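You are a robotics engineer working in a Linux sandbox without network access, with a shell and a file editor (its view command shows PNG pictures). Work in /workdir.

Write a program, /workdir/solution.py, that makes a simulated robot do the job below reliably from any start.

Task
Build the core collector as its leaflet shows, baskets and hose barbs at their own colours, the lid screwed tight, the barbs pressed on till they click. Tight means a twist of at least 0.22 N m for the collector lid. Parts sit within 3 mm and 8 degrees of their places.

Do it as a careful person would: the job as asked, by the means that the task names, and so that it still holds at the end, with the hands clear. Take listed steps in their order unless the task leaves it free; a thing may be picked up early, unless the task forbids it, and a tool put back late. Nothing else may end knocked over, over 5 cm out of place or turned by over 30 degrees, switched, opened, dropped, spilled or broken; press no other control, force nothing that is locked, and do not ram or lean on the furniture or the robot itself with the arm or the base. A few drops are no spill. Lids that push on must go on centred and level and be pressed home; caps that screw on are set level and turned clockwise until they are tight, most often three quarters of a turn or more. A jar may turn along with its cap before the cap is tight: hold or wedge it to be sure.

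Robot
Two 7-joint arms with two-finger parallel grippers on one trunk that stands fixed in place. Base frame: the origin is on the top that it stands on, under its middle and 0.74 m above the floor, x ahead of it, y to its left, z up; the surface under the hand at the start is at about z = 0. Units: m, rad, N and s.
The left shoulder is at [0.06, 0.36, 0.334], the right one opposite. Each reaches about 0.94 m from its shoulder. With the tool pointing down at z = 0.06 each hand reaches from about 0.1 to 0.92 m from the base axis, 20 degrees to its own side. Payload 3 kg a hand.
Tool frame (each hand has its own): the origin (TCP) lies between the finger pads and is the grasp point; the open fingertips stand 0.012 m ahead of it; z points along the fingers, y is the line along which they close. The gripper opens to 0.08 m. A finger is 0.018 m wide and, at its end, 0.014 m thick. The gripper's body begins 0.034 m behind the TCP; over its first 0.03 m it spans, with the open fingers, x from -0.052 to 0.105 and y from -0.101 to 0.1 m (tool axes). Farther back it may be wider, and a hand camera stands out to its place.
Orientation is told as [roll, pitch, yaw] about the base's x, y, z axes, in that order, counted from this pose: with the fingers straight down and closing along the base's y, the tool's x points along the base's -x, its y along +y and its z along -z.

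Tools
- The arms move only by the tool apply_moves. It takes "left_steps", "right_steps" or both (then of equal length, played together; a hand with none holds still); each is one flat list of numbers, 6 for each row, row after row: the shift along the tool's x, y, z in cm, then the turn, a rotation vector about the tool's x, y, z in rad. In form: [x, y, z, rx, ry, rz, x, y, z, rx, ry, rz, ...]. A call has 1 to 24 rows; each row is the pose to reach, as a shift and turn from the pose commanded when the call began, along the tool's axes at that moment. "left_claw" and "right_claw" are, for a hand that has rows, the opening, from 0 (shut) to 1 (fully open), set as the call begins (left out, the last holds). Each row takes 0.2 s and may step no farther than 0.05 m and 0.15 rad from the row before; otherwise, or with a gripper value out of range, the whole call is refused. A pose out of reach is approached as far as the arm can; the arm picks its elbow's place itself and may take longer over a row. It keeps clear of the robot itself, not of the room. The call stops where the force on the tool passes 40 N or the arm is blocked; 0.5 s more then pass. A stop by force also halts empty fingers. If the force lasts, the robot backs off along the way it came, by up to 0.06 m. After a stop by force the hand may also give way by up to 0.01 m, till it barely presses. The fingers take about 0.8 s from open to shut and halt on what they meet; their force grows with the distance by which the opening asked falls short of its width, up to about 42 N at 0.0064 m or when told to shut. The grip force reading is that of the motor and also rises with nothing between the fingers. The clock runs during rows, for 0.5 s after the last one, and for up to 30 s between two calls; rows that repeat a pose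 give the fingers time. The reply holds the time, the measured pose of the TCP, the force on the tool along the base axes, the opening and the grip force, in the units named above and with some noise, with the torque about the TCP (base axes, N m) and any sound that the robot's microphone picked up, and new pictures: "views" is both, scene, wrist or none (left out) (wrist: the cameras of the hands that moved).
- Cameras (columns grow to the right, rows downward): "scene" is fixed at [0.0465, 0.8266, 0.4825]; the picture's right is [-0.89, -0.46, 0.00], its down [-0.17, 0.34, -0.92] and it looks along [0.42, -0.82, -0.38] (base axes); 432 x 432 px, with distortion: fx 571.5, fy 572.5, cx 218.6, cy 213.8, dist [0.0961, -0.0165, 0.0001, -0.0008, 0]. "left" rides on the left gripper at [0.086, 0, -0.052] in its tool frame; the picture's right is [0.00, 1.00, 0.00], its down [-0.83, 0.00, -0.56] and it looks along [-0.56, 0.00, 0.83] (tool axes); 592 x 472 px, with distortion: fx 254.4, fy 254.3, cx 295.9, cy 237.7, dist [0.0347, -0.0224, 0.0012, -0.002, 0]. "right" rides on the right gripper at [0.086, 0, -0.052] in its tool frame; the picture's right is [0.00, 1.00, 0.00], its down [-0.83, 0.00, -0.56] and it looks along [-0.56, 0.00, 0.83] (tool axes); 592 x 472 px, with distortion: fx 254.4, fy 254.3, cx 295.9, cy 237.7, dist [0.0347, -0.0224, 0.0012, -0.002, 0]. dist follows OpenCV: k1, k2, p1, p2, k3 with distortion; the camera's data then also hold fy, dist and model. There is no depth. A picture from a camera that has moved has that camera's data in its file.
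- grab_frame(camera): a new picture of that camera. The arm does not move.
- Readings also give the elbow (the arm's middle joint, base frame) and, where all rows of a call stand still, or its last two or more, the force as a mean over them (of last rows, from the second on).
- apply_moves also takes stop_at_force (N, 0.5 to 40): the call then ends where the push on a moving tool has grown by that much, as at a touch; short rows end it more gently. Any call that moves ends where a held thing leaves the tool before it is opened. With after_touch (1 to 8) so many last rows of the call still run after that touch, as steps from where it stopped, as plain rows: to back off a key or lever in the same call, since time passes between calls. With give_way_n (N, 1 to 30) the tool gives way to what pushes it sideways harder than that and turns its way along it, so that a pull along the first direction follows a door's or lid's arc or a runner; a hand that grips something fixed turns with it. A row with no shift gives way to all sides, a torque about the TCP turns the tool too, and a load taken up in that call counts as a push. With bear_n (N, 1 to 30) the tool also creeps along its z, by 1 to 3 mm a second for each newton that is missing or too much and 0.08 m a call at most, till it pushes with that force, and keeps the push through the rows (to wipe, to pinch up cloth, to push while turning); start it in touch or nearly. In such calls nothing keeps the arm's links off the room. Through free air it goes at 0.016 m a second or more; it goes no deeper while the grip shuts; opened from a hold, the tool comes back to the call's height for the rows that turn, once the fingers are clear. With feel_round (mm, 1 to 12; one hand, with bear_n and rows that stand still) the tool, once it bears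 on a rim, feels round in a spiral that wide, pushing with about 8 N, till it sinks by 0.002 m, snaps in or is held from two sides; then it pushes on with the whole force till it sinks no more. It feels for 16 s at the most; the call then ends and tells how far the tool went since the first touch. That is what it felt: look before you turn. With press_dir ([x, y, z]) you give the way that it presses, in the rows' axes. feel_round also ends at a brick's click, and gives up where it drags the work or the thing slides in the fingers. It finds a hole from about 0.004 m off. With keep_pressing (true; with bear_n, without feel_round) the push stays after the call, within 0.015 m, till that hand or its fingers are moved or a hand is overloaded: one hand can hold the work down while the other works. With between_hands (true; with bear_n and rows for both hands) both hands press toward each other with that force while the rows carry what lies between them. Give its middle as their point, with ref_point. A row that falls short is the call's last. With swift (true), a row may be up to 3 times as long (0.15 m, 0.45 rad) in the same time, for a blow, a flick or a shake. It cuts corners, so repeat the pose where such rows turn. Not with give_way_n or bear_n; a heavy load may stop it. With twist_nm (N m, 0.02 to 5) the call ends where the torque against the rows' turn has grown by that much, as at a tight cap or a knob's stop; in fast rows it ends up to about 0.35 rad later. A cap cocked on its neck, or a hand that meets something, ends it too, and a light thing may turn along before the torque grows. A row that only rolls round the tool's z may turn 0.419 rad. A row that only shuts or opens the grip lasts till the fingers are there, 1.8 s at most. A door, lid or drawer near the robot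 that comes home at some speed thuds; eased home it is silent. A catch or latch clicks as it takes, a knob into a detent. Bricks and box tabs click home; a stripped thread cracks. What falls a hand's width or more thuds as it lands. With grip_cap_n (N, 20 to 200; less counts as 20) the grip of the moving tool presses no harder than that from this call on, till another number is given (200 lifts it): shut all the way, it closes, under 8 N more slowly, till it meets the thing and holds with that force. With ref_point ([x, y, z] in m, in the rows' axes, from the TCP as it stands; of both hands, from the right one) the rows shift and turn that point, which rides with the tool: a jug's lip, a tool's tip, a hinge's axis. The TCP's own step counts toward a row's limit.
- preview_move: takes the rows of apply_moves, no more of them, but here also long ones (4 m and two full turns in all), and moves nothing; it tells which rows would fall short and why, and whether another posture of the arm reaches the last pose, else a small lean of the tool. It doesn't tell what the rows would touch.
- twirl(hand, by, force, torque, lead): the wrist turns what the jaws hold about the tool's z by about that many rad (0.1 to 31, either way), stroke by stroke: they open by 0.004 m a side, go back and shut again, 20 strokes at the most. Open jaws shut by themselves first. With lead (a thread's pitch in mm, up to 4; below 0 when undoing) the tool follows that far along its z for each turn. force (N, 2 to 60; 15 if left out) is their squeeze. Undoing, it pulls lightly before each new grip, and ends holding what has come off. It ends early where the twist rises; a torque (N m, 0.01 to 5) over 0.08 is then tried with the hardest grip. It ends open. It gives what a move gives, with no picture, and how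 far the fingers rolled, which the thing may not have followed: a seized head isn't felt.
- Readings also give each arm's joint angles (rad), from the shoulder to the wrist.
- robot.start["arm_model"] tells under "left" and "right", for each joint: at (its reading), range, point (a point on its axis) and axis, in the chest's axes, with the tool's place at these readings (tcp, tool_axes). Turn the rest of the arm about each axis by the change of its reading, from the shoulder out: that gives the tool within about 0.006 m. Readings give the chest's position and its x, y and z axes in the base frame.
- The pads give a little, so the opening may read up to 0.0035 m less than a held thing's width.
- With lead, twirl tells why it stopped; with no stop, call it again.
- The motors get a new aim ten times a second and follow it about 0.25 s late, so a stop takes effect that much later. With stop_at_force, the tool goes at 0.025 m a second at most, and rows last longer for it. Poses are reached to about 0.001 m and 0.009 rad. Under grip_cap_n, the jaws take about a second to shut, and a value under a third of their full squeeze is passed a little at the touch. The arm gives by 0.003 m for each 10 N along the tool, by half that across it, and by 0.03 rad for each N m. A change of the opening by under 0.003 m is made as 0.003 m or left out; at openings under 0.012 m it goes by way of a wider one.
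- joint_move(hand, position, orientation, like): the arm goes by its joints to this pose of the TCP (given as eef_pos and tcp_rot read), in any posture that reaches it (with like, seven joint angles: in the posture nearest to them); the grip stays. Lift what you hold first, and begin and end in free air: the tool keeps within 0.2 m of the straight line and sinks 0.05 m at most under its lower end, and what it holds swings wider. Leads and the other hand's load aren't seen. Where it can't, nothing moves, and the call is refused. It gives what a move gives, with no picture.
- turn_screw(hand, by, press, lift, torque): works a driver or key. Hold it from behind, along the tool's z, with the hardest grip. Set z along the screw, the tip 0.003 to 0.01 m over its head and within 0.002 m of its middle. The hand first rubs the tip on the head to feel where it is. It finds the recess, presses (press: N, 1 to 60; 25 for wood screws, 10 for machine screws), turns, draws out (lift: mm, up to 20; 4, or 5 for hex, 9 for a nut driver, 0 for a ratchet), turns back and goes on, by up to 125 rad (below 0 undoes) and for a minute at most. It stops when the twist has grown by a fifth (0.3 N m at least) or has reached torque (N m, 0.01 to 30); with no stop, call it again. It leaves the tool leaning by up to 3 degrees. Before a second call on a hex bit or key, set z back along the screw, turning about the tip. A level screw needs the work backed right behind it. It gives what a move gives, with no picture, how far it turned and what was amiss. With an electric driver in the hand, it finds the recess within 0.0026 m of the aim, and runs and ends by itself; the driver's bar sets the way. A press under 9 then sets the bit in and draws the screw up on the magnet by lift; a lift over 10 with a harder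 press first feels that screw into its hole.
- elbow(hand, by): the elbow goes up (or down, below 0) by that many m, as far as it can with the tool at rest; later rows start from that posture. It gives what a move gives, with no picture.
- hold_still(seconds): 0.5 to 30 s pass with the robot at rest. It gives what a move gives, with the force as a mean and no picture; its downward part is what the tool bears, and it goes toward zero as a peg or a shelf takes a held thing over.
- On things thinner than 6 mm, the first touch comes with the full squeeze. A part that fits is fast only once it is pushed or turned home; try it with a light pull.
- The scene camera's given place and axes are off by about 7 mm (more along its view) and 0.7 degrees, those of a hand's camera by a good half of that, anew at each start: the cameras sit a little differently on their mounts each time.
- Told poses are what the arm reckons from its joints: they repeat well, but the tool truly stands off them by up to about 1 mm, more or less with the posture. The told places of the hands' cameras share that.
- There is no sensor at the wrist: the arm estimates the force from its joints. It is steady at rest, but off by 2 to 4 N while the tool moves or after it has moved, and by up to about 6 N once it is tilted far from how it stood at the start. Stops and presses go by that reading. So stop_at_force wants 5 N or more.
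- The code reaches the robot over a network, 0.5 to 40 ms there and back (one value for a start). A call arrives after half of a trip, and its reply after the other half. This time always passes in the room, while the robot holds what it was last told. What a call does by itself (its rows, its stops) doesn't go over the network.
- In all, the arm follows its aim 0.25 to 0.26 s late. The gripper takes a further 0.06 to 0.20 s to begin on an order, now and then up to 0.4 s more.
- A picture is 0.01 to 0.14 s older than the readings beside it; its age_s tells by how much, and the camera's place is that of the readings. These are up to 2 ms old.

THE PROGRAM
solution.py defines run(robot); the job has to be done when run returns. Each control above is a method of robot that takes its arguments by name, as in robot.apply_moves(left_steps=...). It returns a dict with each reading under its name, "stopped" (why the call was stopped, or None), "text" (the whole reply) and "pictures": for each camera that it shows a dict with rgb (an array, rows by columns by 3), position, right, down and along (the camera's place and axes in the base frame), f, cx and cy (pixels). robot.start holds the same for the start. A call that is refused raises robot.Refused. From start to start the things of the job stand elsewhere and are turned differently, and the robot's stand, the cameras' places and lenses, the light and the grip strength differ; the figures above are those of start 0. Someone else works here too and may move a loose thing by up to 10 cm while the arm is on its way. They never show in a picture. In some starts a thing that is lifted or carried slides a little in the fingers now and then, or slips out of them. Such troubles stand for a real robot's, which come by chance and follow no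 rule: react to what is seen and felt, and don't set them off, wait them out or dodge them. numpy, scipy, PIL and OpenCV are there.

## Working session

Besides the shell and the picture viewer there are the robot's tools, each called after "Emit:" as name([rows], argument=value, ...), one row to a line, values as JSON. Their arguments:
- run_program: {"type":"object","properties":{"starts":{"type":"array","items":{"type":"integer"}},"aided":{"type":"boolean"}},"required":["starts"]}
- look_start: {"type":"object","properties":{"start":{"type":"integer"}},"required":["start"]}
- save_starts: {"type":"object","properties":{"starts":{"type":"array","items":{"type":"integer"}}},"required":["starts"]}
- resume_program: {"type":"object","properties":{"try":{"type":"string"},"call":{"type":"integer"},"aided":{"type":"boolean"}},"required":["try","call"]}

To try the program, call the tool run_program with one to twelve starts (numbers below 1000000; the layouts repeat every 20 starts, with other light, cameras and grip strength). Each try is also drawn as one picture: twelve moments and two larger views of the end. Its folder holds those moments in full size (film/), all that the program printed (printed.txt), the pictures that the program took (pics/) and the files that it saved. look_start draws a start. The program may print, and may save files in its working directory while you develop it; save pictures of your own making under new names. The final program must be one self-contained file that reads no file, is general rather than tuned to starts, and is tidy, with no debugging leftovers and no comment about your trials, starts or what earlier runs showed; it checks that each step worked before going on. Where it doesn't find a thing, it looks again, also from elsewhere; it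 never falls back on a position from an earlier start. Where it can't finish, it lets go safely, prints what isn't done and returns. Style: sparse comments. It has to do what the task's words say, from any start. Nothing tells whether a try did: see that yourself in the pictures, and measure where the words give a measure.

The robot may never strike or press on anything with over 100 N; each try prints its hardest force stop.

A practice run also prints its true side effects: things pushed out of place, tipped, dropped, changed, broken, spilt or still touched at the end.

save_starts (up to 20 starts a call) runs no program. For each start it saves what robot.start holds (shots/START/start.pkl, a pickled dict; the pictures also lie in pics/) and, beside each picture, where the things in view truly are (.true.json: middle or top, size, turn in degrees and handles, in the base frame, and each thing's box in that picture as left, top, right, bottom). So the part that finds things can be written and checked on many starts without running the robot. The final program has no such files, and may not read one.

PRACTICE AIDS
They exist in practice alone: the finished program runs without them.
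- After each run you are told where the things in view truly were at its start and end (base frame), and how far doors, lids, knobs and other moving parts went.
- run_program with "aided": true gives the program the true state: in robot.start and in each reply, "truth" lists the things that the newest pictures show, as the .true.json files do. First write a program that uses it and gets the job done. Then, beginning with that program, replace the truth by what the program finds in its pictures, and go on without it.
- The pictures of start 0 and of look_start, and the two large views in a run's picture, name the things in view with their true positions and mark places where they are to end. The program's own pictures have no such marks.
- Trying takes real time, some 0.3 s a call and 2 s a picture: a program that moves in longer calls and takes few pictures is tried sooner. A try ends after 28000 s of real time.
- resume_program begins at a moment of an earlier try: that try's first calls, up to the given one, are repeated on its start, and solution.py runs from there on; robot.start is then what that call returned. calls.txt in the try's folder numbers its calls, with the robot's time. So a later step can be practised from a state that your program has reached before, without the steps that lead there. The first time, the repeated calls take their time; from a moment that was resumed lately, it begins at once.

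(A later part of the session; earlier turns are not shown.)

```bash
cd /workdir/dev && cat s4.py
```

```text
class Arm:
    def __init__(self, robot, side):
        self.robot, self.side = robot, side
        self.sign = 1 if side == "left" else -1
        self.shoulder = np.array(robot.start["chest position"]) + [0.06, 0.36 * self.sign, 0.0]
        self.other_shoulder = self.shoulder * [1, -1, 1]
        self.mount, self.gain = np.zeros(6), np.ones(3)
        self.held, self.parked, self.clicked = None, False, False
        self.read(robot.start)

    def read(self, reply):
        self.p = np.array(reply[self.side + "_eef_pos"], float)
        self.R = Rotation.from_euler("xyz", reply[self.side + "_tcp_rot"]).as_matrix() @ DOWNWARD
        self.force = np.array(reply[self.side + "_ft_force"], float)
        self.width = reply[self.side + "_width"]
        self.stopped = reply["stopped"]
        self.short = "out of reach" in reply["text"]
        self.clicked |= any("heard" in line and "snap" in line for line in reply["text"].splitlines())

    def bearing(self, p):
        return math.atan2(p[1] - self.shoulder[1], p[0] - self.shoulder[0])

    def easy_yaw(self, p):
        """The yaw at which the last joint stands in the middle of its range."""
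        return self.bearing(p) - self.sign * 0.785

    def yaw_at(self, p, R):
        return self.easy_yaw(p) + wrap(math.atan2(-R[0, 1], R[1, 1]) - self.easy_yaw(p))

    def posture(self, p, R):
        """The wrist's place with the elbow up, and how awkward the pose is (infinite: out of reach)."""
        z = R[:, 2]
        flange = p - 0.207 * z - self.shoulder
        out = forearm = unit(at_height(flange, 0.0))
        for _ in range(4):
            side = forearm + 0.6 * out
            side = unit(side - (side @ z) * z)
            wrist = flange - 0.088 * side
            span = np.linalg.norm(wrist)
            corner = math.acos(np.clip((span ** 2 + 0.3928 ** 2 - 0.3266 ** 2) / (2 * span * 0.3928), -1, 1))
            slope = math.asin(wrist[2] / span) - corner - 0.2116
            forearm = math.cos(slope) * unit(at_height(wrist, 0.0)) + math.sin(slope) * UP
        bend = math.atan2(forearm @ side, forearm @ z)
        roll = abs(wrap(math.atan2(np.cross(side, R[:, 0]) @ z, -side @ R[:, 0]) + self.sign * 0.785))
        roll = max(roll, abs(self.yaw_at(p, R) - self.easy_yaw(p)))
        near, beside = np.linalg.norm(flange[:2]), flange + self.shoulder - self.other_shoulder
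        past = np.linalg.norm(beside[:2]) - 0.15 * max(0.0, 0.06 - self.sign * beside[1]) / 0.3
        ends = min(apart(p + R @ end, base) for end in HAND_ENDS for base in (self.shoulder, self.other_shoulder))
        if not (span < 0.705 and bend > -0.25 and roll < (2.55 if near > 0.32 else 1.6)
                and near > 0.275 and past > 0.207 and ends > 0.125):
            return wrist + self.shoulder, math.inf
        excess = ((0.38 - near) / 0.04, (span - 0.66) / 0.03, (0.3 - bend) / 0.3, (roll - 1.8) / 0.4,
                  (0.26 - past) / 0.025, (0.16 - ends) / 0.02)
        return wrist + self.shoulder, sum(max(e, 0.0) ** 2 for e in excess)

    def outside(self, p):
        """The nearest place with room to turn the hand beside the arms' bases."""
        base = min(self.shoulder, self.other_shoulder, key=lambda b: apart(b, p))
        room = 0.33 if base is self.shoulder else 0.28
        return p + max(0.0, room - apart(p, base)) * unit(at_height(p - base, 0.0))

    def call(self, poses, opening=None, **options):
        """Rows count from the measured pose, which makes up for the arm's small lasting errors."""
        rows = [float(v) for p, R in poses for v in (*(100 * (p - self.p) @ self.R), *turn_of(self.R.T @ R))]
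        if opening is not None:
            options[self.side + "_claw"] = min(1.0, opening / 0.08)
        reply = self.robot.apply_moves(**{self.side + "_steps": rows}, **options)
        self.read(reply)
        if self.held and self.width < 0.5 * KINDS[self.held.kind].width:
            self.held = None
            raise Trouble("the part has slipped out")
        return reply

    def path(self, p, R, step, swing):
        twist = self.yaw_at(p, R) - self.yaw_at(self.p, self.R)
        lean = turn_of(self.R.T @ spin(-twist) @ R)
        count = math.ceil(max(np.linalg.norm(p - self.p) / step, (abs(twist) + np.linalg.norm(lean)) / swing, 1))
        return [(self.p + (p - self.p) * t, spin(twist * t) @ self.R @ turn(lean * t)) for t in np.arange(1, count + 1) / count]

    def attempt(self, p, R=None, step=0.035, swing=0.13, rest=0, **options):
        """Moves straight to the pose; False where something stopped it."""
        R = self.R if R is None else R
        while True:
            poses = self.path(np.array(p, float), R, step, swing)
            self.call((poses + poses[-1:] * rest)[:24], **options)
            if self.short:
                raise Trouble("a pose is out of reach")
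            if self.stopped or len(poses) <= 24:
                return not self.stopped

    def move(self, p, R=None, **options):
        if not self.attempt(p, R, **options):
            raise Trouble(f"a move was stopped: {self.stopped}")

    def rise(self, z, step=0.02):
        """Goes up, and away from the arms' bases once it is over the parts."""
        if self.p[2] < min(z, 0.13) - 0.002 and apart(self.outside(self.p), self.p) > 0.01:
            self.move(at_height(self.p, min(z, 0.13)), step=step)
        if self.p[2] < z - 0.002 or apart(self.outside(self.p), self.p) > 0.01:
            self.move(self.outside(at_height(self.p, max(z, self.p[2]))), step=step)

    def sink(self, p, R=None, step=0.0015, force=7.0):
        """Goes down gently till it is there or meets something; gives the height still missing."""
        while True:
            before = self.p[2]
            if self.attempt(p, R, step=step, stop_at_force=force) or before - self.p[2] < 0.003:
                return self.p[2] - p[2]

    def grip(self, opening, **options):
        for _ in range(3):
            self.call([(self.p, self.R)] * 2, opening, **options)
            if not self.stopped:
                return
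        raise Trouble("the fingers are held up")

    def look(self):
        picture = self.call([(self.p, self.R)], views="wrist")["pictures"][self.side]
        return View(picture, self.p, self.R, self.width, self.mount, self.gain, self.held and self.carried())

    def hold(self, body):
        self.held = body.at((body.p - self.p) @ self.R, self.R.T @ body.R)

    def carried(self):
        return self.held.at(self.p + self.R @ self.held.p, self.R @ self.held.R)

    def pose_for(self, goal):
        """The tool pose that brings the held part to the goal."""
        R = goal.R @ self.held.R.T
        return goal.p - R @ self.held.p, R

    def park(self):
        if not self.parked:
            self.rise(0.2, 0.035)
            self.move([0.44, self.sign * 0.42, 0.32], tool_axes(0.2 * self.sign), step=0.045)
            self.move([0.33, self.sign * 0.70, 0.32], tool_axes(0.9 * self.sign), step=0.045)
            self.parked = True

    def unpark(self):
        if self.parked:
            self.move([0.44, self.sign * 0.42, 0.32], tool_axes(0.2 * self.sign), step=0.045)
            self.parked = False


@functools.lru_cache
def hand_points(opening):
    """Points on the fingers and the body of the hand, in the tool frame."""
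    sections = [(z, 0.0, 0.0145) for z in (0.012, 0.005, -0.002, -0.009)] + [(-0.019, 0.008, 0.022), (-0.029, 0.012, 0.028)]
    points = [(x, side * (opening / 2 + y), z) for z, near, far in sections for y in np.linspace(near, far, 4)
              for x in np.linspace(-0.009, 0.009, 4) for side in (-1, 1)]
    for (x0, x1), half, z in (((-0.025, 0.025), 0.101, -0.034), ((-0.033, 0.033), 0.103, -0.055), ((-0.034, 0.034), 0.103, -0.08),
                              ((0.065, 0.107), 0.02, -0.040), ((0.035, 0.107), 0.02, -0.065), ((-0.052, -0.035), 0.03, -0.05)):
        points += itertools.product(np.linspace(x0, x1, 5), np.linspace(-half, half, 2 + int(half / 0.006)), [z])
    return np.vstack([points] + [r * heading(angles(16)) + z * UP for r, z in ((0.09, -0.11), (0.09, -0.15), (0.06, -0.21))])


# The tool's pose in the frame of the part that it grips.
Grasp = namedtuple("Grasp", "p R opening cost")
Plan = namedtuple("Plan", "cost arm grasp goal")


def low_grasp(body, along, R, opening, cost):
    """A grasp on a lying part, as deep as the fingertips can go; R is the tool's axes with the part along x."""
    height = 0.0013 - body.radius - (hand_points(opening)[:32] @ R[2]).min()
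    return Grasp(along * UP + lying(0).T @ R[:, 2] * height / R[2, 2], lying(0).T @ R, opening, cost)


def top_grasps(body):
    kind = KINDS[body.kind]
    if body.fallen:
        middle, play = (0.023, 0.012) if body.kind == "basket" else (0.009, 0.004)
        return [low_grasp(body, middle + k * play, turn([roll, 0, 0]) @ tool_axes(yaw, pitch), opening,
                          4 * abs(pitch) + 15 * abs(roll) + abs(k) + i)
                for yaw in (0, math.pi) for pitch in (0, -0.25, 0.25) for roll in (0, -0.08, 0.08, -0.16, 0.16)
                for k in (0, -1, 1) for i, opening in enumerate(kind.take)]
    grasps = []
    for yaw in FACET * np.array([1.5, 2.5, -1.5, -2.5]) if body.kind == "lid" else angles(24):
        point = 0.0622 * heading(yaw + math.pi / 2) if body.kind == "ring" else np.zeros(3)
        for side, pitch in itertools.product((0, math.pi) if body.kind == "ring" else (0,), PITCHES[body.kind]):
            grasps += [Grasp(point + (kind.hold + 0.007 * abs(pitch)) * UP, tool_axes(yaw + side, pitch), opening,
                             (pitch / 0.15) ** 2 + i) for i, opening in enumerate(kind.take)]
    return grasps


def steep_grasps(body):
    """A lying part taken from over its top end, so that tipping the hand stands it up."""
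    return [low_grasp(body, 0.030 if body.kind == "basket" else 0.005, tool_axes(0.0, STEEP), KINDS[body.kind].take[0], 0.0)]


class Planner:
    """Chooses arm, grasp and goal by the arm's posture and the room round the hand."""

    def __init__(self, world, arms):
        self.world, self.arms, self.failed = world, arms, []

    def room(self, points, name):
        gaps = [self.world.ground.distance(points).min()]
        for body in self.world.others(name):
            near = points[np.abs(points - body.middle).max(1) < body.radius + body.height / 2 + 0.02]
            if len(near):
                gaps.append(body.distance(near).min())
        return min(gaps + [0.02])

    def cost(self, arm, body, grasp, opening):
        p, R = body.world(grasp.p), body.R @ grasp.R
        wrist, strain = arm.posture(p, R)
        if strain == math.inf:
            return strain
        points = np.vstack([p + hand_points(opening) @ R.T, wrist - 0.075 * UP])
        room = self.room(points, body.name)
        if room < 0.0006 or (points[:, 2] - self.world.ground.height(points)).min() < 0.0003:
            return math.inf
        return strain + 0.006 / room

    def best_goal(self, arm, grasp, goals, start, bound=math.inf):
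        """Goals are pairs of a posed part and a cost; start is the tool's yaw before."""
        ranked = []
        for goal, cost in goals:
            p, R = goal.world(grasp.p), goal.R @ grasp.R
            if goal.kind == "lid":
                cost += 2 * max(0.0, arm.easy_yaw(p) - arm.yaw_at(p, R))
            ranked.append((cost + 0.25 * abs(arm.yaw_at(p, R) - start), goal))
        best = Plan(bound, arm, grasp, None)
        for cost, goal in sorted(ranked, key=lambda r: r[0]):
            if cost < best.cost:
                cost += self.cost(arm, goal, grasp, KINDS[goal.kind].release)
                if cost < best.cost:
                    best = Plan(cost, arm, grasp, goal)
        return best

    def plan(self, body, grasps, goals):
        best = Plan(math.inf, None, None, None)
        for arm in sorted(self.arms, key=lambda a: a.parked):
            picks = [(grasp.cost + arm.parked + self.cost(arm, body, grasp, grasp.opening)
                      + 2 * sum(a is arm and np.trace(R.T @ body.R @ grasp.R) > 2.9 for a, R in self.failed), grasp)
                     for grasp in grasps]
            for cost, grasp in sorted(picks, key=lambda r: r[0])[:max(8, 600 // max(1, len(goals)))]:
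                if cost < best.cost:
                    start = arm.yaw_at(body.world(grasp.p), body.R @ grasp.R)
                    found = self.best_goal(arm, grasp, goals, start, best.cost - cost)
                    if found.goal:
                        best = found._replace(cost=cost + found.cost)
        return best

    def blocker(self, body, grasps, goals):
        """The loose part to put elsewhere first: a neighbour in the way, or else the part itself."""
        world = self.world
        for other in sorted(world.others(body.name), key=lambda b: apart(b.middle, body.middle) - b.radius)[:4]:
            if other.name not in world.built:
                del world.bodies[other.name]
                helps = self.plan(body, grasps, goals).goal
                world.bodies[other.name] = other
                if helps:
                    return other
        return body

    def seats(self, body):
        seat = self.world.seat(body.name)
        if seat.kind == "carousel":
            return [(seat, 0.0)]
        if seat.kind == "lid":
            return [(seat.at(seat.p, spin(LID_TURN + a)), 3 * abs(wrap(a))) for a in angles(12)]
        lifts = {"basket": (0.0, 0.005, 0.011), "ring": (0.017,)}.get(seat.kind, (0.0,))
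        return [(seat.at(seat.p + lift * UP, spin(yaw)), 800 * (lift - lifts[0])) for lift in lifts for yaw in angles(24)]

    def free_spots(self, body, count):
        """Open places on the board, the roomiest first."""
        ground = self.world.ground
        spots = GRID[::15, ::15].reshape(-1, 3) + 0.014 * UP
        gaps = np.minimum.reduce([ground.distance(spots), ground.inside(spots) + 0.025]
                                 + [other.distance(spots) for other in self.world.others(body.name)])
        order = np.argsort(-gaps)[:count]
        return [at_height(spots[i], BOARD_TOP) for i in order if gaps[i] > body.radius + 0.015 and ground.inside(spots[i]) > 0.025]

    def resting_goals(self, body, tilt=None):
        tilt = body.fallen * math.pi / 2 if tilt is None else tilt
        lift = body.radius * math.sin(tilt)
        return [(body.at(spot + lift * UP, lying(yaw, tilt)), 3 * apart(spot, body.p))
                for spot in self.free_spots(body, 25) for yaw in angles(8)]

    def standing_goals(self, body):
        """The part is let go leaning a little, as the hand can't tip all the way, and rights itself."""
        return self.resting_goals(body, 0.14 if body.kind == "basket" else 0.22)

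    def lying_goals(self, body):
        """Places to lay a slim part where a steep grasp is easy."""
        goals = []
        for spot, arm in itertools.product(self.free_spots(body, 40), self.arms):
            R = lying(arm.bearing(spot))
            goal = body.at(spot + body.radius * UP - R[:, 2] * body.height / 2, R)
            grasp = steep_grasps(goal)[0]
            goals.append((goal, self.cost(arm, goal, grasp, grasp.opening) + 3 * apart(spot, body.p)))
        return sorted(goals, key=lambda g: g[1])[:16]
```

```bash
cd /workdir/dev && cat s5.py
```

```text
STATIONS = ((0.40, 0.20, 0.0), (0.36, 0.34, 0.4), (0.42, 0.18, -0.8))
# Shifts and turns to try when a part does not go in at once.
SEEK = [(0.0, 0.0, 0.0)] + [(r, a + k * math.pi / 6, (0.0, 0.09, -0.09)[i % 3] * k)
                            for k, r in enumerate((0.0012, 0.0022)) for i, a in enumerate(angles(6))]


class Job:
    def __init__(self, robot):
        self.arms = [Arm(robot, side) for side in ("left", "right")]
        self.arm = self.arms[1]
        self.world = World()
        self.planner = Planner(self.world, self.arms)
        self.hints, self.last_grasp, self.lodged = [], None, False

    def use(self, arm):
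        for other in self.arms:
            if other is not arm:
                other.park()
        arm.unpark()
        self.arm = arm

    def overview(self, x, y, yaw):
        middle = self.world.ground.middle[1] / 2 if self.world.ground else 0.0
        for arm in self.arms:
            arm.rise(0.2, 0.035)
        for arm in sorted(self.arms, key=lambda a: a.sign * a.p[1]):
            arm.unpark()
            arm.move([x, middle + arm.sign * y, 0.31], tool_axes(arm.sign * yaw, 0.36), step=0.045)
        return [arm.look() for arm in self.arms]

    def calibrate(self, arm):
        """Finds how the camera sits on the hand, from four views of the empty cup."""
        self.use(arm)
        cup, views = self.world["cup"], []
        for swing, past, z, pitch in ((0.0, 0.0, 0.15, 0.5), (-1.2, 0.02, 0.14, 0), (0.3, 0.02, 0.14, 0), (1.8, 0.02, 0.14, 0)):
            yaw = arm.bearing(cup.p) - arm.sign * swing
            arm.move(at_height(cup.p + past * heading(yaw), z), tool_axes(yaw, pitch))
            views.append(arm.look())
        for shift in sorted(itertools.product((0, -0.007, 0.007), repeat=3), key=np.linalg.norm):
            for view in views:
                view.seat(np.r_[shift, 0, 0, 0])
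            found = fit(cup, views, (0.006, 0.006, 0, 0, 0, 0), reaches=(14, 10, 7, 5, 3, 2, 2),
                        mount_spread=(0.005,) * 3 + (0.008,) * 3)
            note("calib", arm.side, found.body, views[0].mount * 1e3, found.support)  #dev
            if found.support > 0.85:
                arm.mount, self.world.bodies["cup"] = views[0].mount, found.body
                return
        raise Trouble("the views of the cup do not agree")

    def prepare(self, station):
        views = self.overview(*station)
        for arm, view in zip(self.arms, views):
            arm.gain = white_balance(view)
            view.balance(arm.gain)
        if not any(self.world.follow("cup", [view]) for view in sorted(views, key=lambda v: abs(v.p[1]))):
            raise Trouble("the cup is not to be seen")
        for arm, view in zip(self.arms, views):
            self.calibrate(arm)
            view.seat(arm.mount)
        for name in SEARCH_ORDER:
            if name in (SEARCH_ORDER[0], SEARCH_ORDER[4]):
                self.world.ground = Ground(views, self.world.bodies.values())
            self.world.search(name, views)

    def survey(self, wanted):
        """Looks the whole place over again, from further stations while the wanted part is missing."""
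        world = self.world
        loose = [name for name in SEARCH_ORDER if name not in world.built]
        before = {name: world.bodies.pop(name) for name in loose if name in world.bodies}
        for station in STATIONS:
            views = self.overview(*station)
            anchored = world.follow("lid" if "lid" in world.built else "cup", views)
            for name, body in before.items():
                if name not in world.bodies and name != wanted:
                    world.confirm(body, views)
            for name in loose:
                if name not in world.bodies:
                    world.search(name, views, [b for b in [*before.values(), *self.hints] if b.name == name])
            if anchored and wanted in world.bodies:
                return

    def travel(self, p, R, opening=None):
        """Goes up, over everything and down to the pose."""
        arm = self.arm
        hand = hand_points(round(opening or arm.width, 3))
        if arm.held:
            hand = np.vstack([hand, arm.held.world(arm.held.skin())])
        name = arm.held.name if arm.held else None
        near = apart(arm.p, p) < 0.03 and np.linalg.norm(turn_of(arm.R.T @ R)) < 0.3
        via = p if near else arm.outside(p)
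        for z in np.arange(max(p[2], 0.13), 0.26, 0.02):
            way = arm.path(at_height(via, z), R, 0.03, 0.3)
            if all(self.planner.room(at_height(q, z) + hand @ S.T, name) > 0.015 for q, S in way[:-1]):
                break
        if not near:
            arm.rise(z)
            arm.move(at_height(via, z), R, opening=opening)
        if near or apart(via, p) > 0.003:
            arm.move(at_height(p, max(p[2], arm.p[2])), R, step=0.02, opening=opening)
        if arm.p[2] > p[2] + 0.003:
            arm.move(p, R, step=0.02)

    def approach(self, name, grasps, goals, may_clear):
        """Hovers over the part until a close look bears out the plan."""
        world = self.world
        for _ in range(4):
            body = world[name]
            plan = self.planner.plan(body, grasps(body), goals(body))
            if not plan.goal:
                if not may_clear:
                    raise Trouble(f"there is no room to grasp the {name}")
                blocker = self.planner.blocker(body, grasps(body), goals(body))
                self.set_down(self.take(blocker.name, top_grasps, self.planner.resting_goals, False).goal)
                continue
            note("plan", body, plan.arm.side, round(plan.cost, 1), plan.grasp.p * 1e3, plan.grasp.opening, "goal", plan.goal.p * 1e3)  #dev
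            self.use(plan.arm)
            self.last_grasp, p = (plan.arm, body.R @ plan.grasp.R), body.world(plan.grasp.p)
            tops = [b.world(b.skin())[:, 2].max() for b in world.bodies.values() if apart(b.p, p) < b.radius + 0.05]
            hover, views = at_height(p, max(p[2] + 0.04, max(tops) + 0.03, 0.085)), []
            tag("near " + name)  #dev
            self.travel(hover + 0.065 * UP, body.R @ plan.grasp.R, plan.grasp.opening)
            views.append(self.arm.look())
            self.arm.move(hover, body.R @ plan.grasp.R, step=0.02)
            views.append(self.arm.look())
            if not (world.confirm(body, views) or world.search(name, views[1:])):
                raise Trouble("it is not where it was")
            if apart(world[name].middle, body.middle) < 0.006 and np.linalg.norm(turn_of(world[name].R @ body.R.T)) < 0.2:
                return plan
        raise Trouble("it is seen somewhere else each time")

    def close_on(self, body, grasp):
        """Gives the body as the closing fingers have centred it."""
        arm, p, R = self.arm, body.world(grasp.p), body.R @ grasp.R
        arm.move(at_height(p, arm.p[2]), R)
        if arm.sink(p + 0.01 * UP, R, step=0.004, force=8) > 0.004 or arm.sink(p, R, step=0.002) > 0.003:
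            raise Trouble("something is in the fingers' way")
        arm.grip(0.0)
        if abs(arm.width - KINDS[body.kind].width) > 0.0035:
            raise Trouble("the fingers did not close on it")
        return body.at(body.p + (arm.p - p) @ R[:, 1] * R[:, 1])

    def take(self, name, grasps, goals, may_clear=True):
        plan = self.approach(name, grasps, goals, may_clear)
        arm, body = self.arm, self.close_on(self.world[name], plan.grasp)
        p = arm.p
        arm.hold(body)
        self.hints = [self.world.bodies.pop(name)]
        if not arm.attempt(p + 0.03 * UP, step=0.005, stop_at_force=12):
            arm.move(p, step=0.003)
            self.let_go()
            self.lodged = True
            raise Trouble("it is held fast")
        return plan

    def check_hold(self, view):
        """Refits the part in the hand where it has slid, or where its markings tell more than the grasp did."""
        arm, body = self.arm, self.arm.carried()
        marked = body.kind in ("carousel", "ring")
        close, slid = (fit(body, [view], spread, self.world.others(body.name), arm.R, arm.p, reaches) for spread, reaches in (
            ((0.001, 0.0005, 0.001, 0.015, 0.02, 0.03 * marked), (6, 4, 3, 2, 2)),
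            ((0.002, 0.0005, 0.008, 0.02, 0.06, 0.1 * marked), (24, 16, 10, 6, 4, 2, 2))))
        found = slid if slid.support > close.support + 0.05 else close
        marks = [[*tube.at, z] for tube in body.tubes if tube.edges for z in (tube.foot, tube.top)]
        shift = np.linalg.norm(view.project(found.body.world(marks)) - view.project(body.world(marks)), axis=1).max()
        note("hold", body, "fit", found.body, [round(f.support, 2) for f in (close, slid)], round(shift, 1), (found.body.p - body.p) @ arm.R * 1e3)  #dev
        if found.support < 0.4:
            raise Trouble("it does not lie in the fingers as it should")
        if shift > 4.5 or marked:
            arm.hold(found.body)

    def let_go(self):
        arm, body = self.arm, self.arm.carried()
        arm.held, self.hints = None, [body]
        self.world.bodies[body.name] = body
        arm.grip(KINDS[body.kind].release)
        arm.move(arm.p + 0.025 * UP, step=0.006)

    def set_down(self, goal):
        arm = self.arm
        p, R = arm.pose_for(goal)
        self.travel(p + 0.04 * UP, R)
        arm.sink(p + 0.008 * UP, R, step=0.004, force=8)
        arm.sink(p - 0.0005 * UP, R, step=0.001, force=6)
        self.let_go()
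        self.world.bodies[goal.name] = self.world.at_rest(self.world[goal.name])

    def stand_up(self, name):
        body, planner = self.world[name], self.planner
        if planner.plan(body, steep_grasps(body), planner.standing_goals(body)).cost > 4:
            self.set_down(self.take(name, top_grasps, planner.lying_goals).goal)
        self.set_down(self.take(name, steep_grasps, planner.standing_goals).goal)

    def line_up(self, plan):
        """Looks at the collector and at the part in hand; gives the goal as it then stands."""
        arm, world, goal = self.arm, self.world, plan.goal
        anchor = {"basket": "carousel", "barb": "lid"}.get(goal.kind, "cup")
        entry = KINDS[goal.kind].entry
        for _ in range(3):
            seat = world.seat(goal.name)
            p, R = arm.pose_for(goal.at(at_height(goal.p, max(entry, 0.066) + 0.02)))
            self.travel(p - 0.045 * goal.wide * unit(at_height(R[:, 0], 0.0)), R)
            tag("off " + goal.name)  #dev
            views = [arm.look()]
            self.check_hold(views[0])
            if not world.follow(anchor, views):
                raise Trouble(f"the {anchor} is not where it was")
            if apart(world.seat(goal.name).p, seat.p) < 0.006:
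                break
            goal = self.planner.best_goal(arm, plan.grasp, self.planner.seats(goal), arm.yaw_at(arm.p, arm.R)).goal
            if not goal:
                raise Trouble("its place can't be reached with this grasp")
        goal = goal.at(at_height(world.seat(goal.name).p, goal.p[2]))
        arm.move(*arm.pose_for(goal.at(at_height(goal.p, max(entry, 0.066) + 0.02))), step=0.015)
        arm.sink(*arm.pose_for(goal.at(at_height(goal.p, entry + 0.01))), step=0.004, force=8)
        tag("over " + goal.name)  #dev
        views.append(arm.look())
        self.check_hold(views[1])
        if not goal.wide:
            world.follow(anchor, views)
        return goal.at(at_height(world.seat(goal.name).p, goal.p[2]))

    def insert(self, goal, home):
        """Lowers the part until its foot is below the height home, feeling round where it lands on an edge."""
        arm, entry = self.arm, KINDS[goal.kind].entry
        depth = goal.p[2] - (0.007 if goal.kind == "ring" else 0.001)
        for reach, way, twist in SEEK:
            aim = goal.at(goal.p + reach * heading(way), spin(twist * (goal.kind == "carousel")) @ goal.R)
            for gap in (0.006, 0.004, 0.002):
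                arm.attempt(*arm.pose_for(aim.at(at_height(aim.p, entry + gap))), step=0.002, stop_at_force=8)
            note("entry", arm.carried(), "aim", aim.p * 1e3); peek(arm)  #dev
            arm.sink(*arm.pose_for(aim.at(at_height(aim.p, depth))), force=12 if goal.kind == "barb" else 7)
            entry = arm.carried().p[2]
            note("sunk", arm.carried(), arm.force); peek(arm)  #dev
            if entry < home:
                return
            arm.move(arm.p + 0.005 * UP, step=0.002)
        raise Trouble("it does not go in")

    def screw(self, loosely):
        """Runs the lid down by that angle with the jaws just spanning its knob, then grips it and turns on
        until it has twice stopped the wrist."""
        arm, lid = self.arm, self.world["lid"]
        axis, low, turned, stops = arm.p, arm.easy_yaw(arm.p) - 1.6, 0.0, 0
        while stops < 2:
            if turned > LID_TURN + 4:
                raise Trouble("the lid does not get tight")
            yaw, firm = arm.yaw_at(arm.p, arm.R), turned > loosely - 0.1
            if yaw < low + 0.8:
                yaw += FACET * math.floor((low + 3.3 - yaw) / FACET)
            p = at_height(axis, max(axis[2] - LID_LEAD * turned, LID_TIGHT + KINDS["lid"].hold))
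            arm.grip(KINDS["lid"].release)
            for _ in range(2):
                arm.move(p, tool_axes(yaw), swing=0.25)
            arm.grip(0.0 if firm else KNOB_SPAN, grip_cap_n=28)
            stroke = 0.7 if firm else min(yaw - low, loosely - turned)
            free = arm.attempt(arm.p, spin(-stroke) @ arm.R, swing=0.03 if firm else 0.13, twist_nm=0.3)
            stroke = yaw - arm.yaw_at(arm.p, arm.R)
            turned += stroke
            stops = 0 if free or not firm else 1 if stroke > 0.2 else stops + 1
            if not free and stroke < 0.2:
                loosely = 0.0
            self.world.bodies["lid"] = lid.at(at_height(lid.p, LID_TIGHT), spin(-turned) @ righted(lid.R))
            note("stroke", round(math.degrees(turned)), free, stops, arm.force, arm.width); peek(arm, "lid", "cup")  #dev
        arm.grip(KINDS["lid"].release, grip_cap_n=200)
        arm.move(arm.p + 0.035 * UP, step=0.006)

    def tighten(self):
        """Takes hold of the lid where it sits and turns it as far as it goes."""
        world, lid = self.world, self.world["lid"]
        plan = self.planner.plan(lid, top_grasps(lid), [(lid.at(lid.p, spin(-0.3) @ lid.R), 0.0)])
        if not plan.goal:
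            raise Trouble("there is no room to grasp the lid")
        self.use(plan.arm)
        self.travel(lid.world(plan.grasp.p) + 0.045 * UP, lid.R @ plan.grasp.R, plan.grasp.opening)
        tag("near lid")  #dev
        if not world.follow("lid", [self.arm.look()]) or np.trace(world["lid"].R.T @ lid.R) < 2.9:
            raise Trouble("the lid is not where it was")
        self.close_on(world["lid"], plan.grasp)
        self.screw(0.0)

    def press(self, name):
        """Pushes on the barb's tip with the shut fingers, a little harder each time, until it clicks."""
        arm, barb = self.arm, self.world.seat(name)
        p = barb.world(barb.height * UP) - FINGERTIP * arm.R[:, 2]
        self.travel(p + 0.012 * UP, arm.R)
        arm.grip(0.0)
        arm.sink(p - 0.002 * UP, step=0.001, force=6)
        note("touch", (arm.p - p) * 1e3, arm.force)  #dev
        for _ in range(14):
            if arm.clicked or arm.force[2] > 31 or arm.p[2] < p[2] - 0.004:
                break
            arm.attempt(arm.p - 0.001 * UP)
            note("pressed", (arm.p - p) * 1e3, arm.force, arm.clicked)  #dev
        arm.move(arm.p + 0.025 * UP, step=0.004)
        arm.grip(KINDS["barb"].take[0])

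    def two_looks(self, p):
        """Close views of a spot from two sides."""
        arm, views = self.arm, []
        yaw = arm.yaw_at(p, arm.R)
        for yaw in (yaw, yaw + math.copysign(1.2, arm.easy_yaw(p) - yaw)):
            spots = [(at_height(p + past * heading(yaw), p[2]), tool_axes(yaw, pitch))
                     for past, pitch in ((0.0, 0.0), (0.0, -0.2), (0.02, 0.0), (0.0, 0.2), (-0.03, 0.2))]
            self.travel(*min(spots, key=lambda spot: max(1.0, arm.posture(*spot)[1])))
            views.append(arm.look())
        return views

    def inspect(self, name):
        """Checks that the part sits where it belongs, and that the baskets beside it still do."""
        world = self.world
        tag("done " + name)  #dev
        views = self.two_looks(at_height(world.seat(name).p, max(0.125, world[name].p[2] + world[name].height + 0.03)))
        world.follow({"basket": "carousel", "barb": "lid"}.get(world[name].kind, "cup"), views)
        for other in [b.name for b in world.others(name) if b.kind == world[name].kind == "basket" and b.name in world.built]:
            if world.sits(other, views) is False:
                world.built.remove(other)
        if not world.sits(name, views):
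            raise Trouble("it does not sit right")
        world.built.append(name)

    def finish(self, name):
        if name.endswith("barb") and not self.arm.clicked:
            self.press(name)
            if not self.arm.clicked:
                raise Trouble("it does not click")
        self.inspect(name)

    def install(self, name):
        if self.world[name].fallen:
            self.stand_up(name)
        goal = self.line_up(self.take(name, top_grasps, self.planner.seats))
        self.arm.clicked, self.lodged = False, True
        self.insert(goal, {"ring": 0.06, "lid": 0.0535, "barb": 0.089}.get(goal.kind, goal.p[2] + 0.003))
        if goal.kind == "lid":
            self.world.bodies["lid"], self.arm.held = self.arm.carried(), None
            self.screw(LID_TURN - 0.4)
        else:
            self.let_go()
        self.finish(name)

    def free_hands(self):
        """Puts down what is held and brings the hand up."""
        arm = self.arm
        with contextlib.suppress(Trouble):
            if arm.held:
                self.lodged = False
                arm.rise(0.14, 0.006)
                body, held = arm.carried(), arm.held
                grasp = Grasp(-held.p @ held.R, held.R.T, 0.0, 0.0)
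                goal = self.planner.best_goal(arm, grasp, self.planner.resting_goals(body), arm.yaw_at(arm.p, arm.R)).goal
                self.set_down(goal or self.hints[0])
        arm.held = None
        with contextlib.suppress(Trouble):
            arm.grip(min(0.08, arm.width + 0.006))
            arm.rise(0.15, 0.008)

    def insist(self, label, step, tries):
        self.planner.failed = []
        for count in range(tries):
            self.last_grasp = None
            try:
                return step(count)
            except Trouble as trouble:
                print(f"{label}: {trouble}.")
                note("TROUBLE", label, trouble)  #dev
                self.planner.failed += [self.last_grasp] if self.last_grasp else []
                self.free_hands()
        raise Trouble(f"{label} failed {tries} times")

    def missing(self):
        return [name for name in STEPS if name not in self.world.built]

    def step(self, name, count):
        """A part that got into the collector before the trouble is first tried as it is."""
        lodged, self.lodged = self.lodged and count, False
        if lodged:
            self.world.bodies.setdefault(name, self.world.seat(name))
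            if name == "lid":
                self.tighten()
            return self.finish(name)
        if count or name not in self.world.bodies:
            self.survey(name)
        self.install(name)

    def build(self):
        self.insist("first look", lambda count: self.prepare(STATIONS[count % len(STATIONS)]), 4)
        for _ in range(2 * len(STEPS)):
            for name in self.missing()[:1]:
                self.insist(name, functools.partial(self.step, name), 6)
        if not self.missing():
            self.insist("last check of the lid", lambda count: self.tighten(), 2)


def run(robot):
    job = Job(robot)
    try:
        job.build()
    except (Trouble, robot.Refused) as trouble:
        print(f"Stopped: {trouble}.")
    with contextlib.suppress(Trouble, robot.Refused):
        job.free_hands()
        job.arm.rise(0.25)
    print(f"Not done: {', '.join(job.missing())}." if job.missing() else "The collector is built.")
```

```bash
cd /workdir/dev && cat devtop.py harness.py ed.py rep.sh seg.py sh.py cupm.py e12.py; ls ../runs
```

```text
_NAMES={'collector cup':'cup','sieve disc':'sieve','basket carousel':'carousel','seal ring':'ring','collector lid':'lid','vacuum hose barb':'blue barb','probe hose barb':'green barb',**{c+' core basket':c+' basket' for c in HOLES}}
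_LONG={v:k for k,v in _NAMES.items()}
def _show(x):
    if isinstance(x, Body):
        s=f"{x.name}({x.p[0]*1e3:.1f},{x.p[1]*1e3:.1f},{x.p[2]*1e3:.1f} t{math.degrees(x.tilt):.0f}"
        if x.kind in KEYED: s+=f" y{math.degrees(math.atan2(x.R[1,0],x.R[0,0])):.0f}"
        t=TAP.T.get(_LONG[x.name])
        if t:
            h={'sieve':.022,'basket':.046,'lid':.054,'barb':.033}.get(x.kind,x.height)
            e=(x.p+x.R[:,2]*h/2-t['centre'])*1e3
            s+=f" |e {e[0]:.1f},{e[1]:.1f},{e[2]:.1f} T{t['tilt']}"+(f" Y{(t['yaw']+270)%360-180:.0f}" if x.kind in KEYED+('cup',) else '')
        return s+")"
    if isinstance(x, np.ndarray): return "["+",".join(f"{v:.1f}" for v in x.ravel())+"]"
    if isinstance(x, list): return "["+",".join(str(v) for v in x)+"]"
    return str(round(x,3)) if isinstance(x,float) else str(x)
def note(*a): TAP.note(*[_show(x) for x in a])
def tag(t): TAP.tag=t
PEEK=False
def peek(arm,*names):
    if PEEK and TAP.T:
        TAP.tag='peek'; arm.robot.grab_frame(camera=arm.side)
        if arm.held: note("peek",arm.carried())
        for n in names: t=TAP.T[_LONG[n]]; note("true",n,t['centre'],t['yaw'],t['tilt'])


import pickle as _pickle, time as _time, traceback as _tb
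class _Tap:
    def __init__(s, robot):
        s._r = robot; s.start = robot.start; s.Refused = robot.Refused
        s.shots = []; s.last = robot.start; s.tag = ""; s.n = 0; s.lines = []
        s.T = {t["name"]: t for t in robot.start.get("truth", [])}
    def note(s, *a):
        s.lines.append("   # " + " ".join(str(x) for x in a))
    def __getattr__(s, name):
        f = getattr(s._r, name)
        def call(*a, **k):
            s.n += 1
            brief = {x: (round(v, 4) if isinstance(v, float) else v) for x, v in k.items() if not x.endswith("_steps")}
            try:
                r = f(*a, **k)
            except Exception as e:
                s.lines.append(f"{s.n} {name} {brief} RAISED {e}")
                raise
            s.T.update({t["name"]: t for t in r.get("truth") or []})
            if "left_eef_pos" in r:
                s.last = r
                for side in ("left", "right"):
                    if side + "_steps" in k or k.get("hand") == side:
                        rows = len(k.get(side + "_steps", [])) // 6
                        s.lines.append(f"{s.n} t{r['t']:.1f} {name} {side} rows{rows} {brief} p{r[side+'_eef_pos']} r{r[side+'_tcp_rot']} F{r[side+'_ft_force']} M{r[side+'_moment']} w{r[side+'_width']} g{r[side+'_grasp_force']} q{[round(x,1) for x in r[side+'_joint angles']]}")
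                txt = [l for l in r["text"].split("\n") if l and not l.startswith(("left_", "right_", "t:", "chest"))]
                if txt and txt != ["Done."]: s.lines.append("      > " + " | ".join(txt)[:700])
            for cam, pic in (r.get("pictures") or {}).items():
                s.lines.append(f"{s.n} picture {len(s.shots)} {cam} {s.tag}")
                s.shots.append((s.tag, cam, pic, {x: v for x, v in s.last.items() if x not in ("pictures", "truth")}, dict(s.T)))
            return r
        return call
_inner = run
def run(robot):
    tap = _Tap(robot)
    global TAP
    TAP = tap
    try:
        _inner(tap)
    except Exception:
        tap.lines.append(_tb.format_exc()); print(_tb.format_exc()[-600:])
    finally:
        open("log.txt", "w").write("\n".join(tap.lines) + "\n")
        for sh in tap.shots:
            sh[2]["png"] = cv2.imencode(".png", sh[2]["rgb"])[1]
        _pickle.dump([(a, b, {k: v for k, v in c.items() if k != "rgb"}, d, e) for a, b, c, d, e in tap.shots], open("shots.pkl", "wb"))
def sub(f,old,new,count=1):
    s=open(f).read()
    assert s.count(old)>=1, ('missing',f,old[:60])
    assert count!=1 or s.count(old)==1, ('many',f,old[:60])
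    open(f,'w').write(s.replace(old,new))
def between(f,a,b,new):
    s=open(f).read(); i=s.index(a); j=s.index(b,i+1) if b else len(s)
    open(f,'w').write(s[:i]+new+s[j:])
#!/bin/bash
# rep.sh run : compact report
python3 /workdir/dev/lg.py $1 0 9999 '#|>' 2>/dev/null | grep -v -E "${2:- best | peek | follow | entry |TOUCH|# true|torque grew}" | sed 's/^ *# //; s/ basket//g' | cut -c1-${3:-150}
# seg.py run from-regex to-regex [nth] : compact log between two notes
import re,sys
L=open(f'/workdir/runs/{sys.argv[1]}/log.txt').read().split('\n')
i=[i for i,l in enumerate(L) if re.search(sys.argv[2],l)][int(sys.argv[4]) if len(sys.argv)>4 else 0]
j=next((j for j in range(i+1,len(L)) if re.search(sys.argv[3],L[j])),len(L)-1)
for l in L[i:j+1]:
    if ' picture ' in l and 'peek' in l or '# peek' in l: continue
    l=re.sub(r' q\[.*','',l.replace(', ',',')).replace('apply_moves ','').replace("'","").replace('{} ','')
    l=re.sub(r"\w+ joints allow a turn about the tools z of: \[[^]]*\]( \| )?",'',l)
    l=re.sub(r"stopped in row (\d+) \(\w+ hand\): ",r'STOP\1 ',l)
    l=re.sub(r"the force on the tool changed by as much.*",'TOUCH',l); l=re.sub(r"the torque grew.*",'TORQUE',l)
    l=re.sub(r'stops so far: \d+,the hardest at \d+ N( \| )?','',l); l=re.sub(r' t\d+\.\d (left|right)',lambda m:' '+m.group(1)[0].upper(),l)
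    l=re.sub(r'(left|right)_claw','claw',l).replace('stop_at_force: ','f').replace('views: wrist','v').replace(' basket','')
    l=re.sub(r'p\[([^]]*)\]',lambda m:'p['+','.join(f'{float(v)*1e3:.1f}' for v in m.group(1).split(','))+']',l)
    if l.strip()!='>': print(l.strip()[:190])
from vw import *
run=sys.argv[1]; ids=[int(x) for x in sys.argv[2].split(',')]
cols=int(sys.argv[3]) if len(sys.argv)>3 else 3
k=float(sys.argv[4]) if len(sys.argv)>4 else 1
box=[int(x) for x in sys.argv[5].split(',')] if len(sys.argv)>5 else [0,0,592,472]
s=load(run)
sheet([bgr(s[i][2])[box[1]:box[3],box[0]:box[2]] for i in ids],cols,'/workdir/v/a.png',scale=k,rot=True,labels=[f'{i} {s[i][0]}' for i in ids])
# when did the cup move?
import sys,pickle,numpy as np,re
for run in sys.argv[1:]:
    s=pickle.load(open(f'/workdir/runs/{run}/shots.pkl','rb')); last=None; out=[]
    calls={int(m.group(2)):int(m.group(1)) for m in re.finditer(r'^(\d+) picture (\d+)',open(f'/workdir/runs/{run}/log.txt').read(),re.M)}
    prev=''
    for i,x in enumerate(s):
        t=x[4].get('collector cup')
        if x[0]!='peek': prev=x[0]
        if not t: continue
        v=np.r_[np.array(t['centre'][:2])*1e3,t['yaw']]
        if last is not None and (np.abs(v-last)>[1.5,1.5,1.5]).any(): out.append(f"c{calls[i]}({prev}) {np.round(v-last).astype(int).tolist()}"); last=v
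        if last is None: last=v
    print(run,'; '.join(out))
def run(robot):
    arm=Arm(robot,'left'); R=tool_axes(-1.065); ax=np.array([.2704,.0497,0])
    def st(t):
        arm.robot.grab_frame(camera='left'); T=TAP.T
        note(t,'lid',np.array(T['collector lid']['centre'])*1e3,T['collector lid']['yaw'],T['collector lid']['tilt'],'cup',np.array(T['collector cup']['centre'])*1e3,T['collector cup']['yaw'])
    st('begin')
    arm.attempt(at_height(ax,.1007),R,step=0.0015,stop_at_force=7)
    arm.grip(0.044); st('open')
    for w,opt in ((0.0,{'grip_cap_n':20}),(0.0305,{'grip_cap_n':200}),(0.032,{}),(0.033,{})):
        arm.call([(arm.p,arm.R)]*6,w,**opt)
        for i in range(3): arm.call([(arm.p,arm.R)])
        for k in range(2): arm.attempt(arm.p-0.0002*UP,spin(-0.35)@arm.R,swing=0.1)
        st(f'turned {w}')
        arm.grip(0.044)
    st('end')
002_start0
003_start0
004_start1
004_start6
005_start0
005_start10
005_start11
005_start13
005_start15
005_start17
005_start18
005_start2
005_start3
005_start4
005_start7
005_start8
006_start3
007_start3
008_start3
009_start3
010_start3
011_start3
012_start3
013_start3
014_start3
015_start3
016_start3
016_start4
017_start4
018_start0
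018_start4
018_start7
019_start1
019_start12
019_start13
019_start14
019_start15
019_start16
019_start17
019_start19
019_start2
019_start4
019_start5
019_start9
020_start5
021_start5
```

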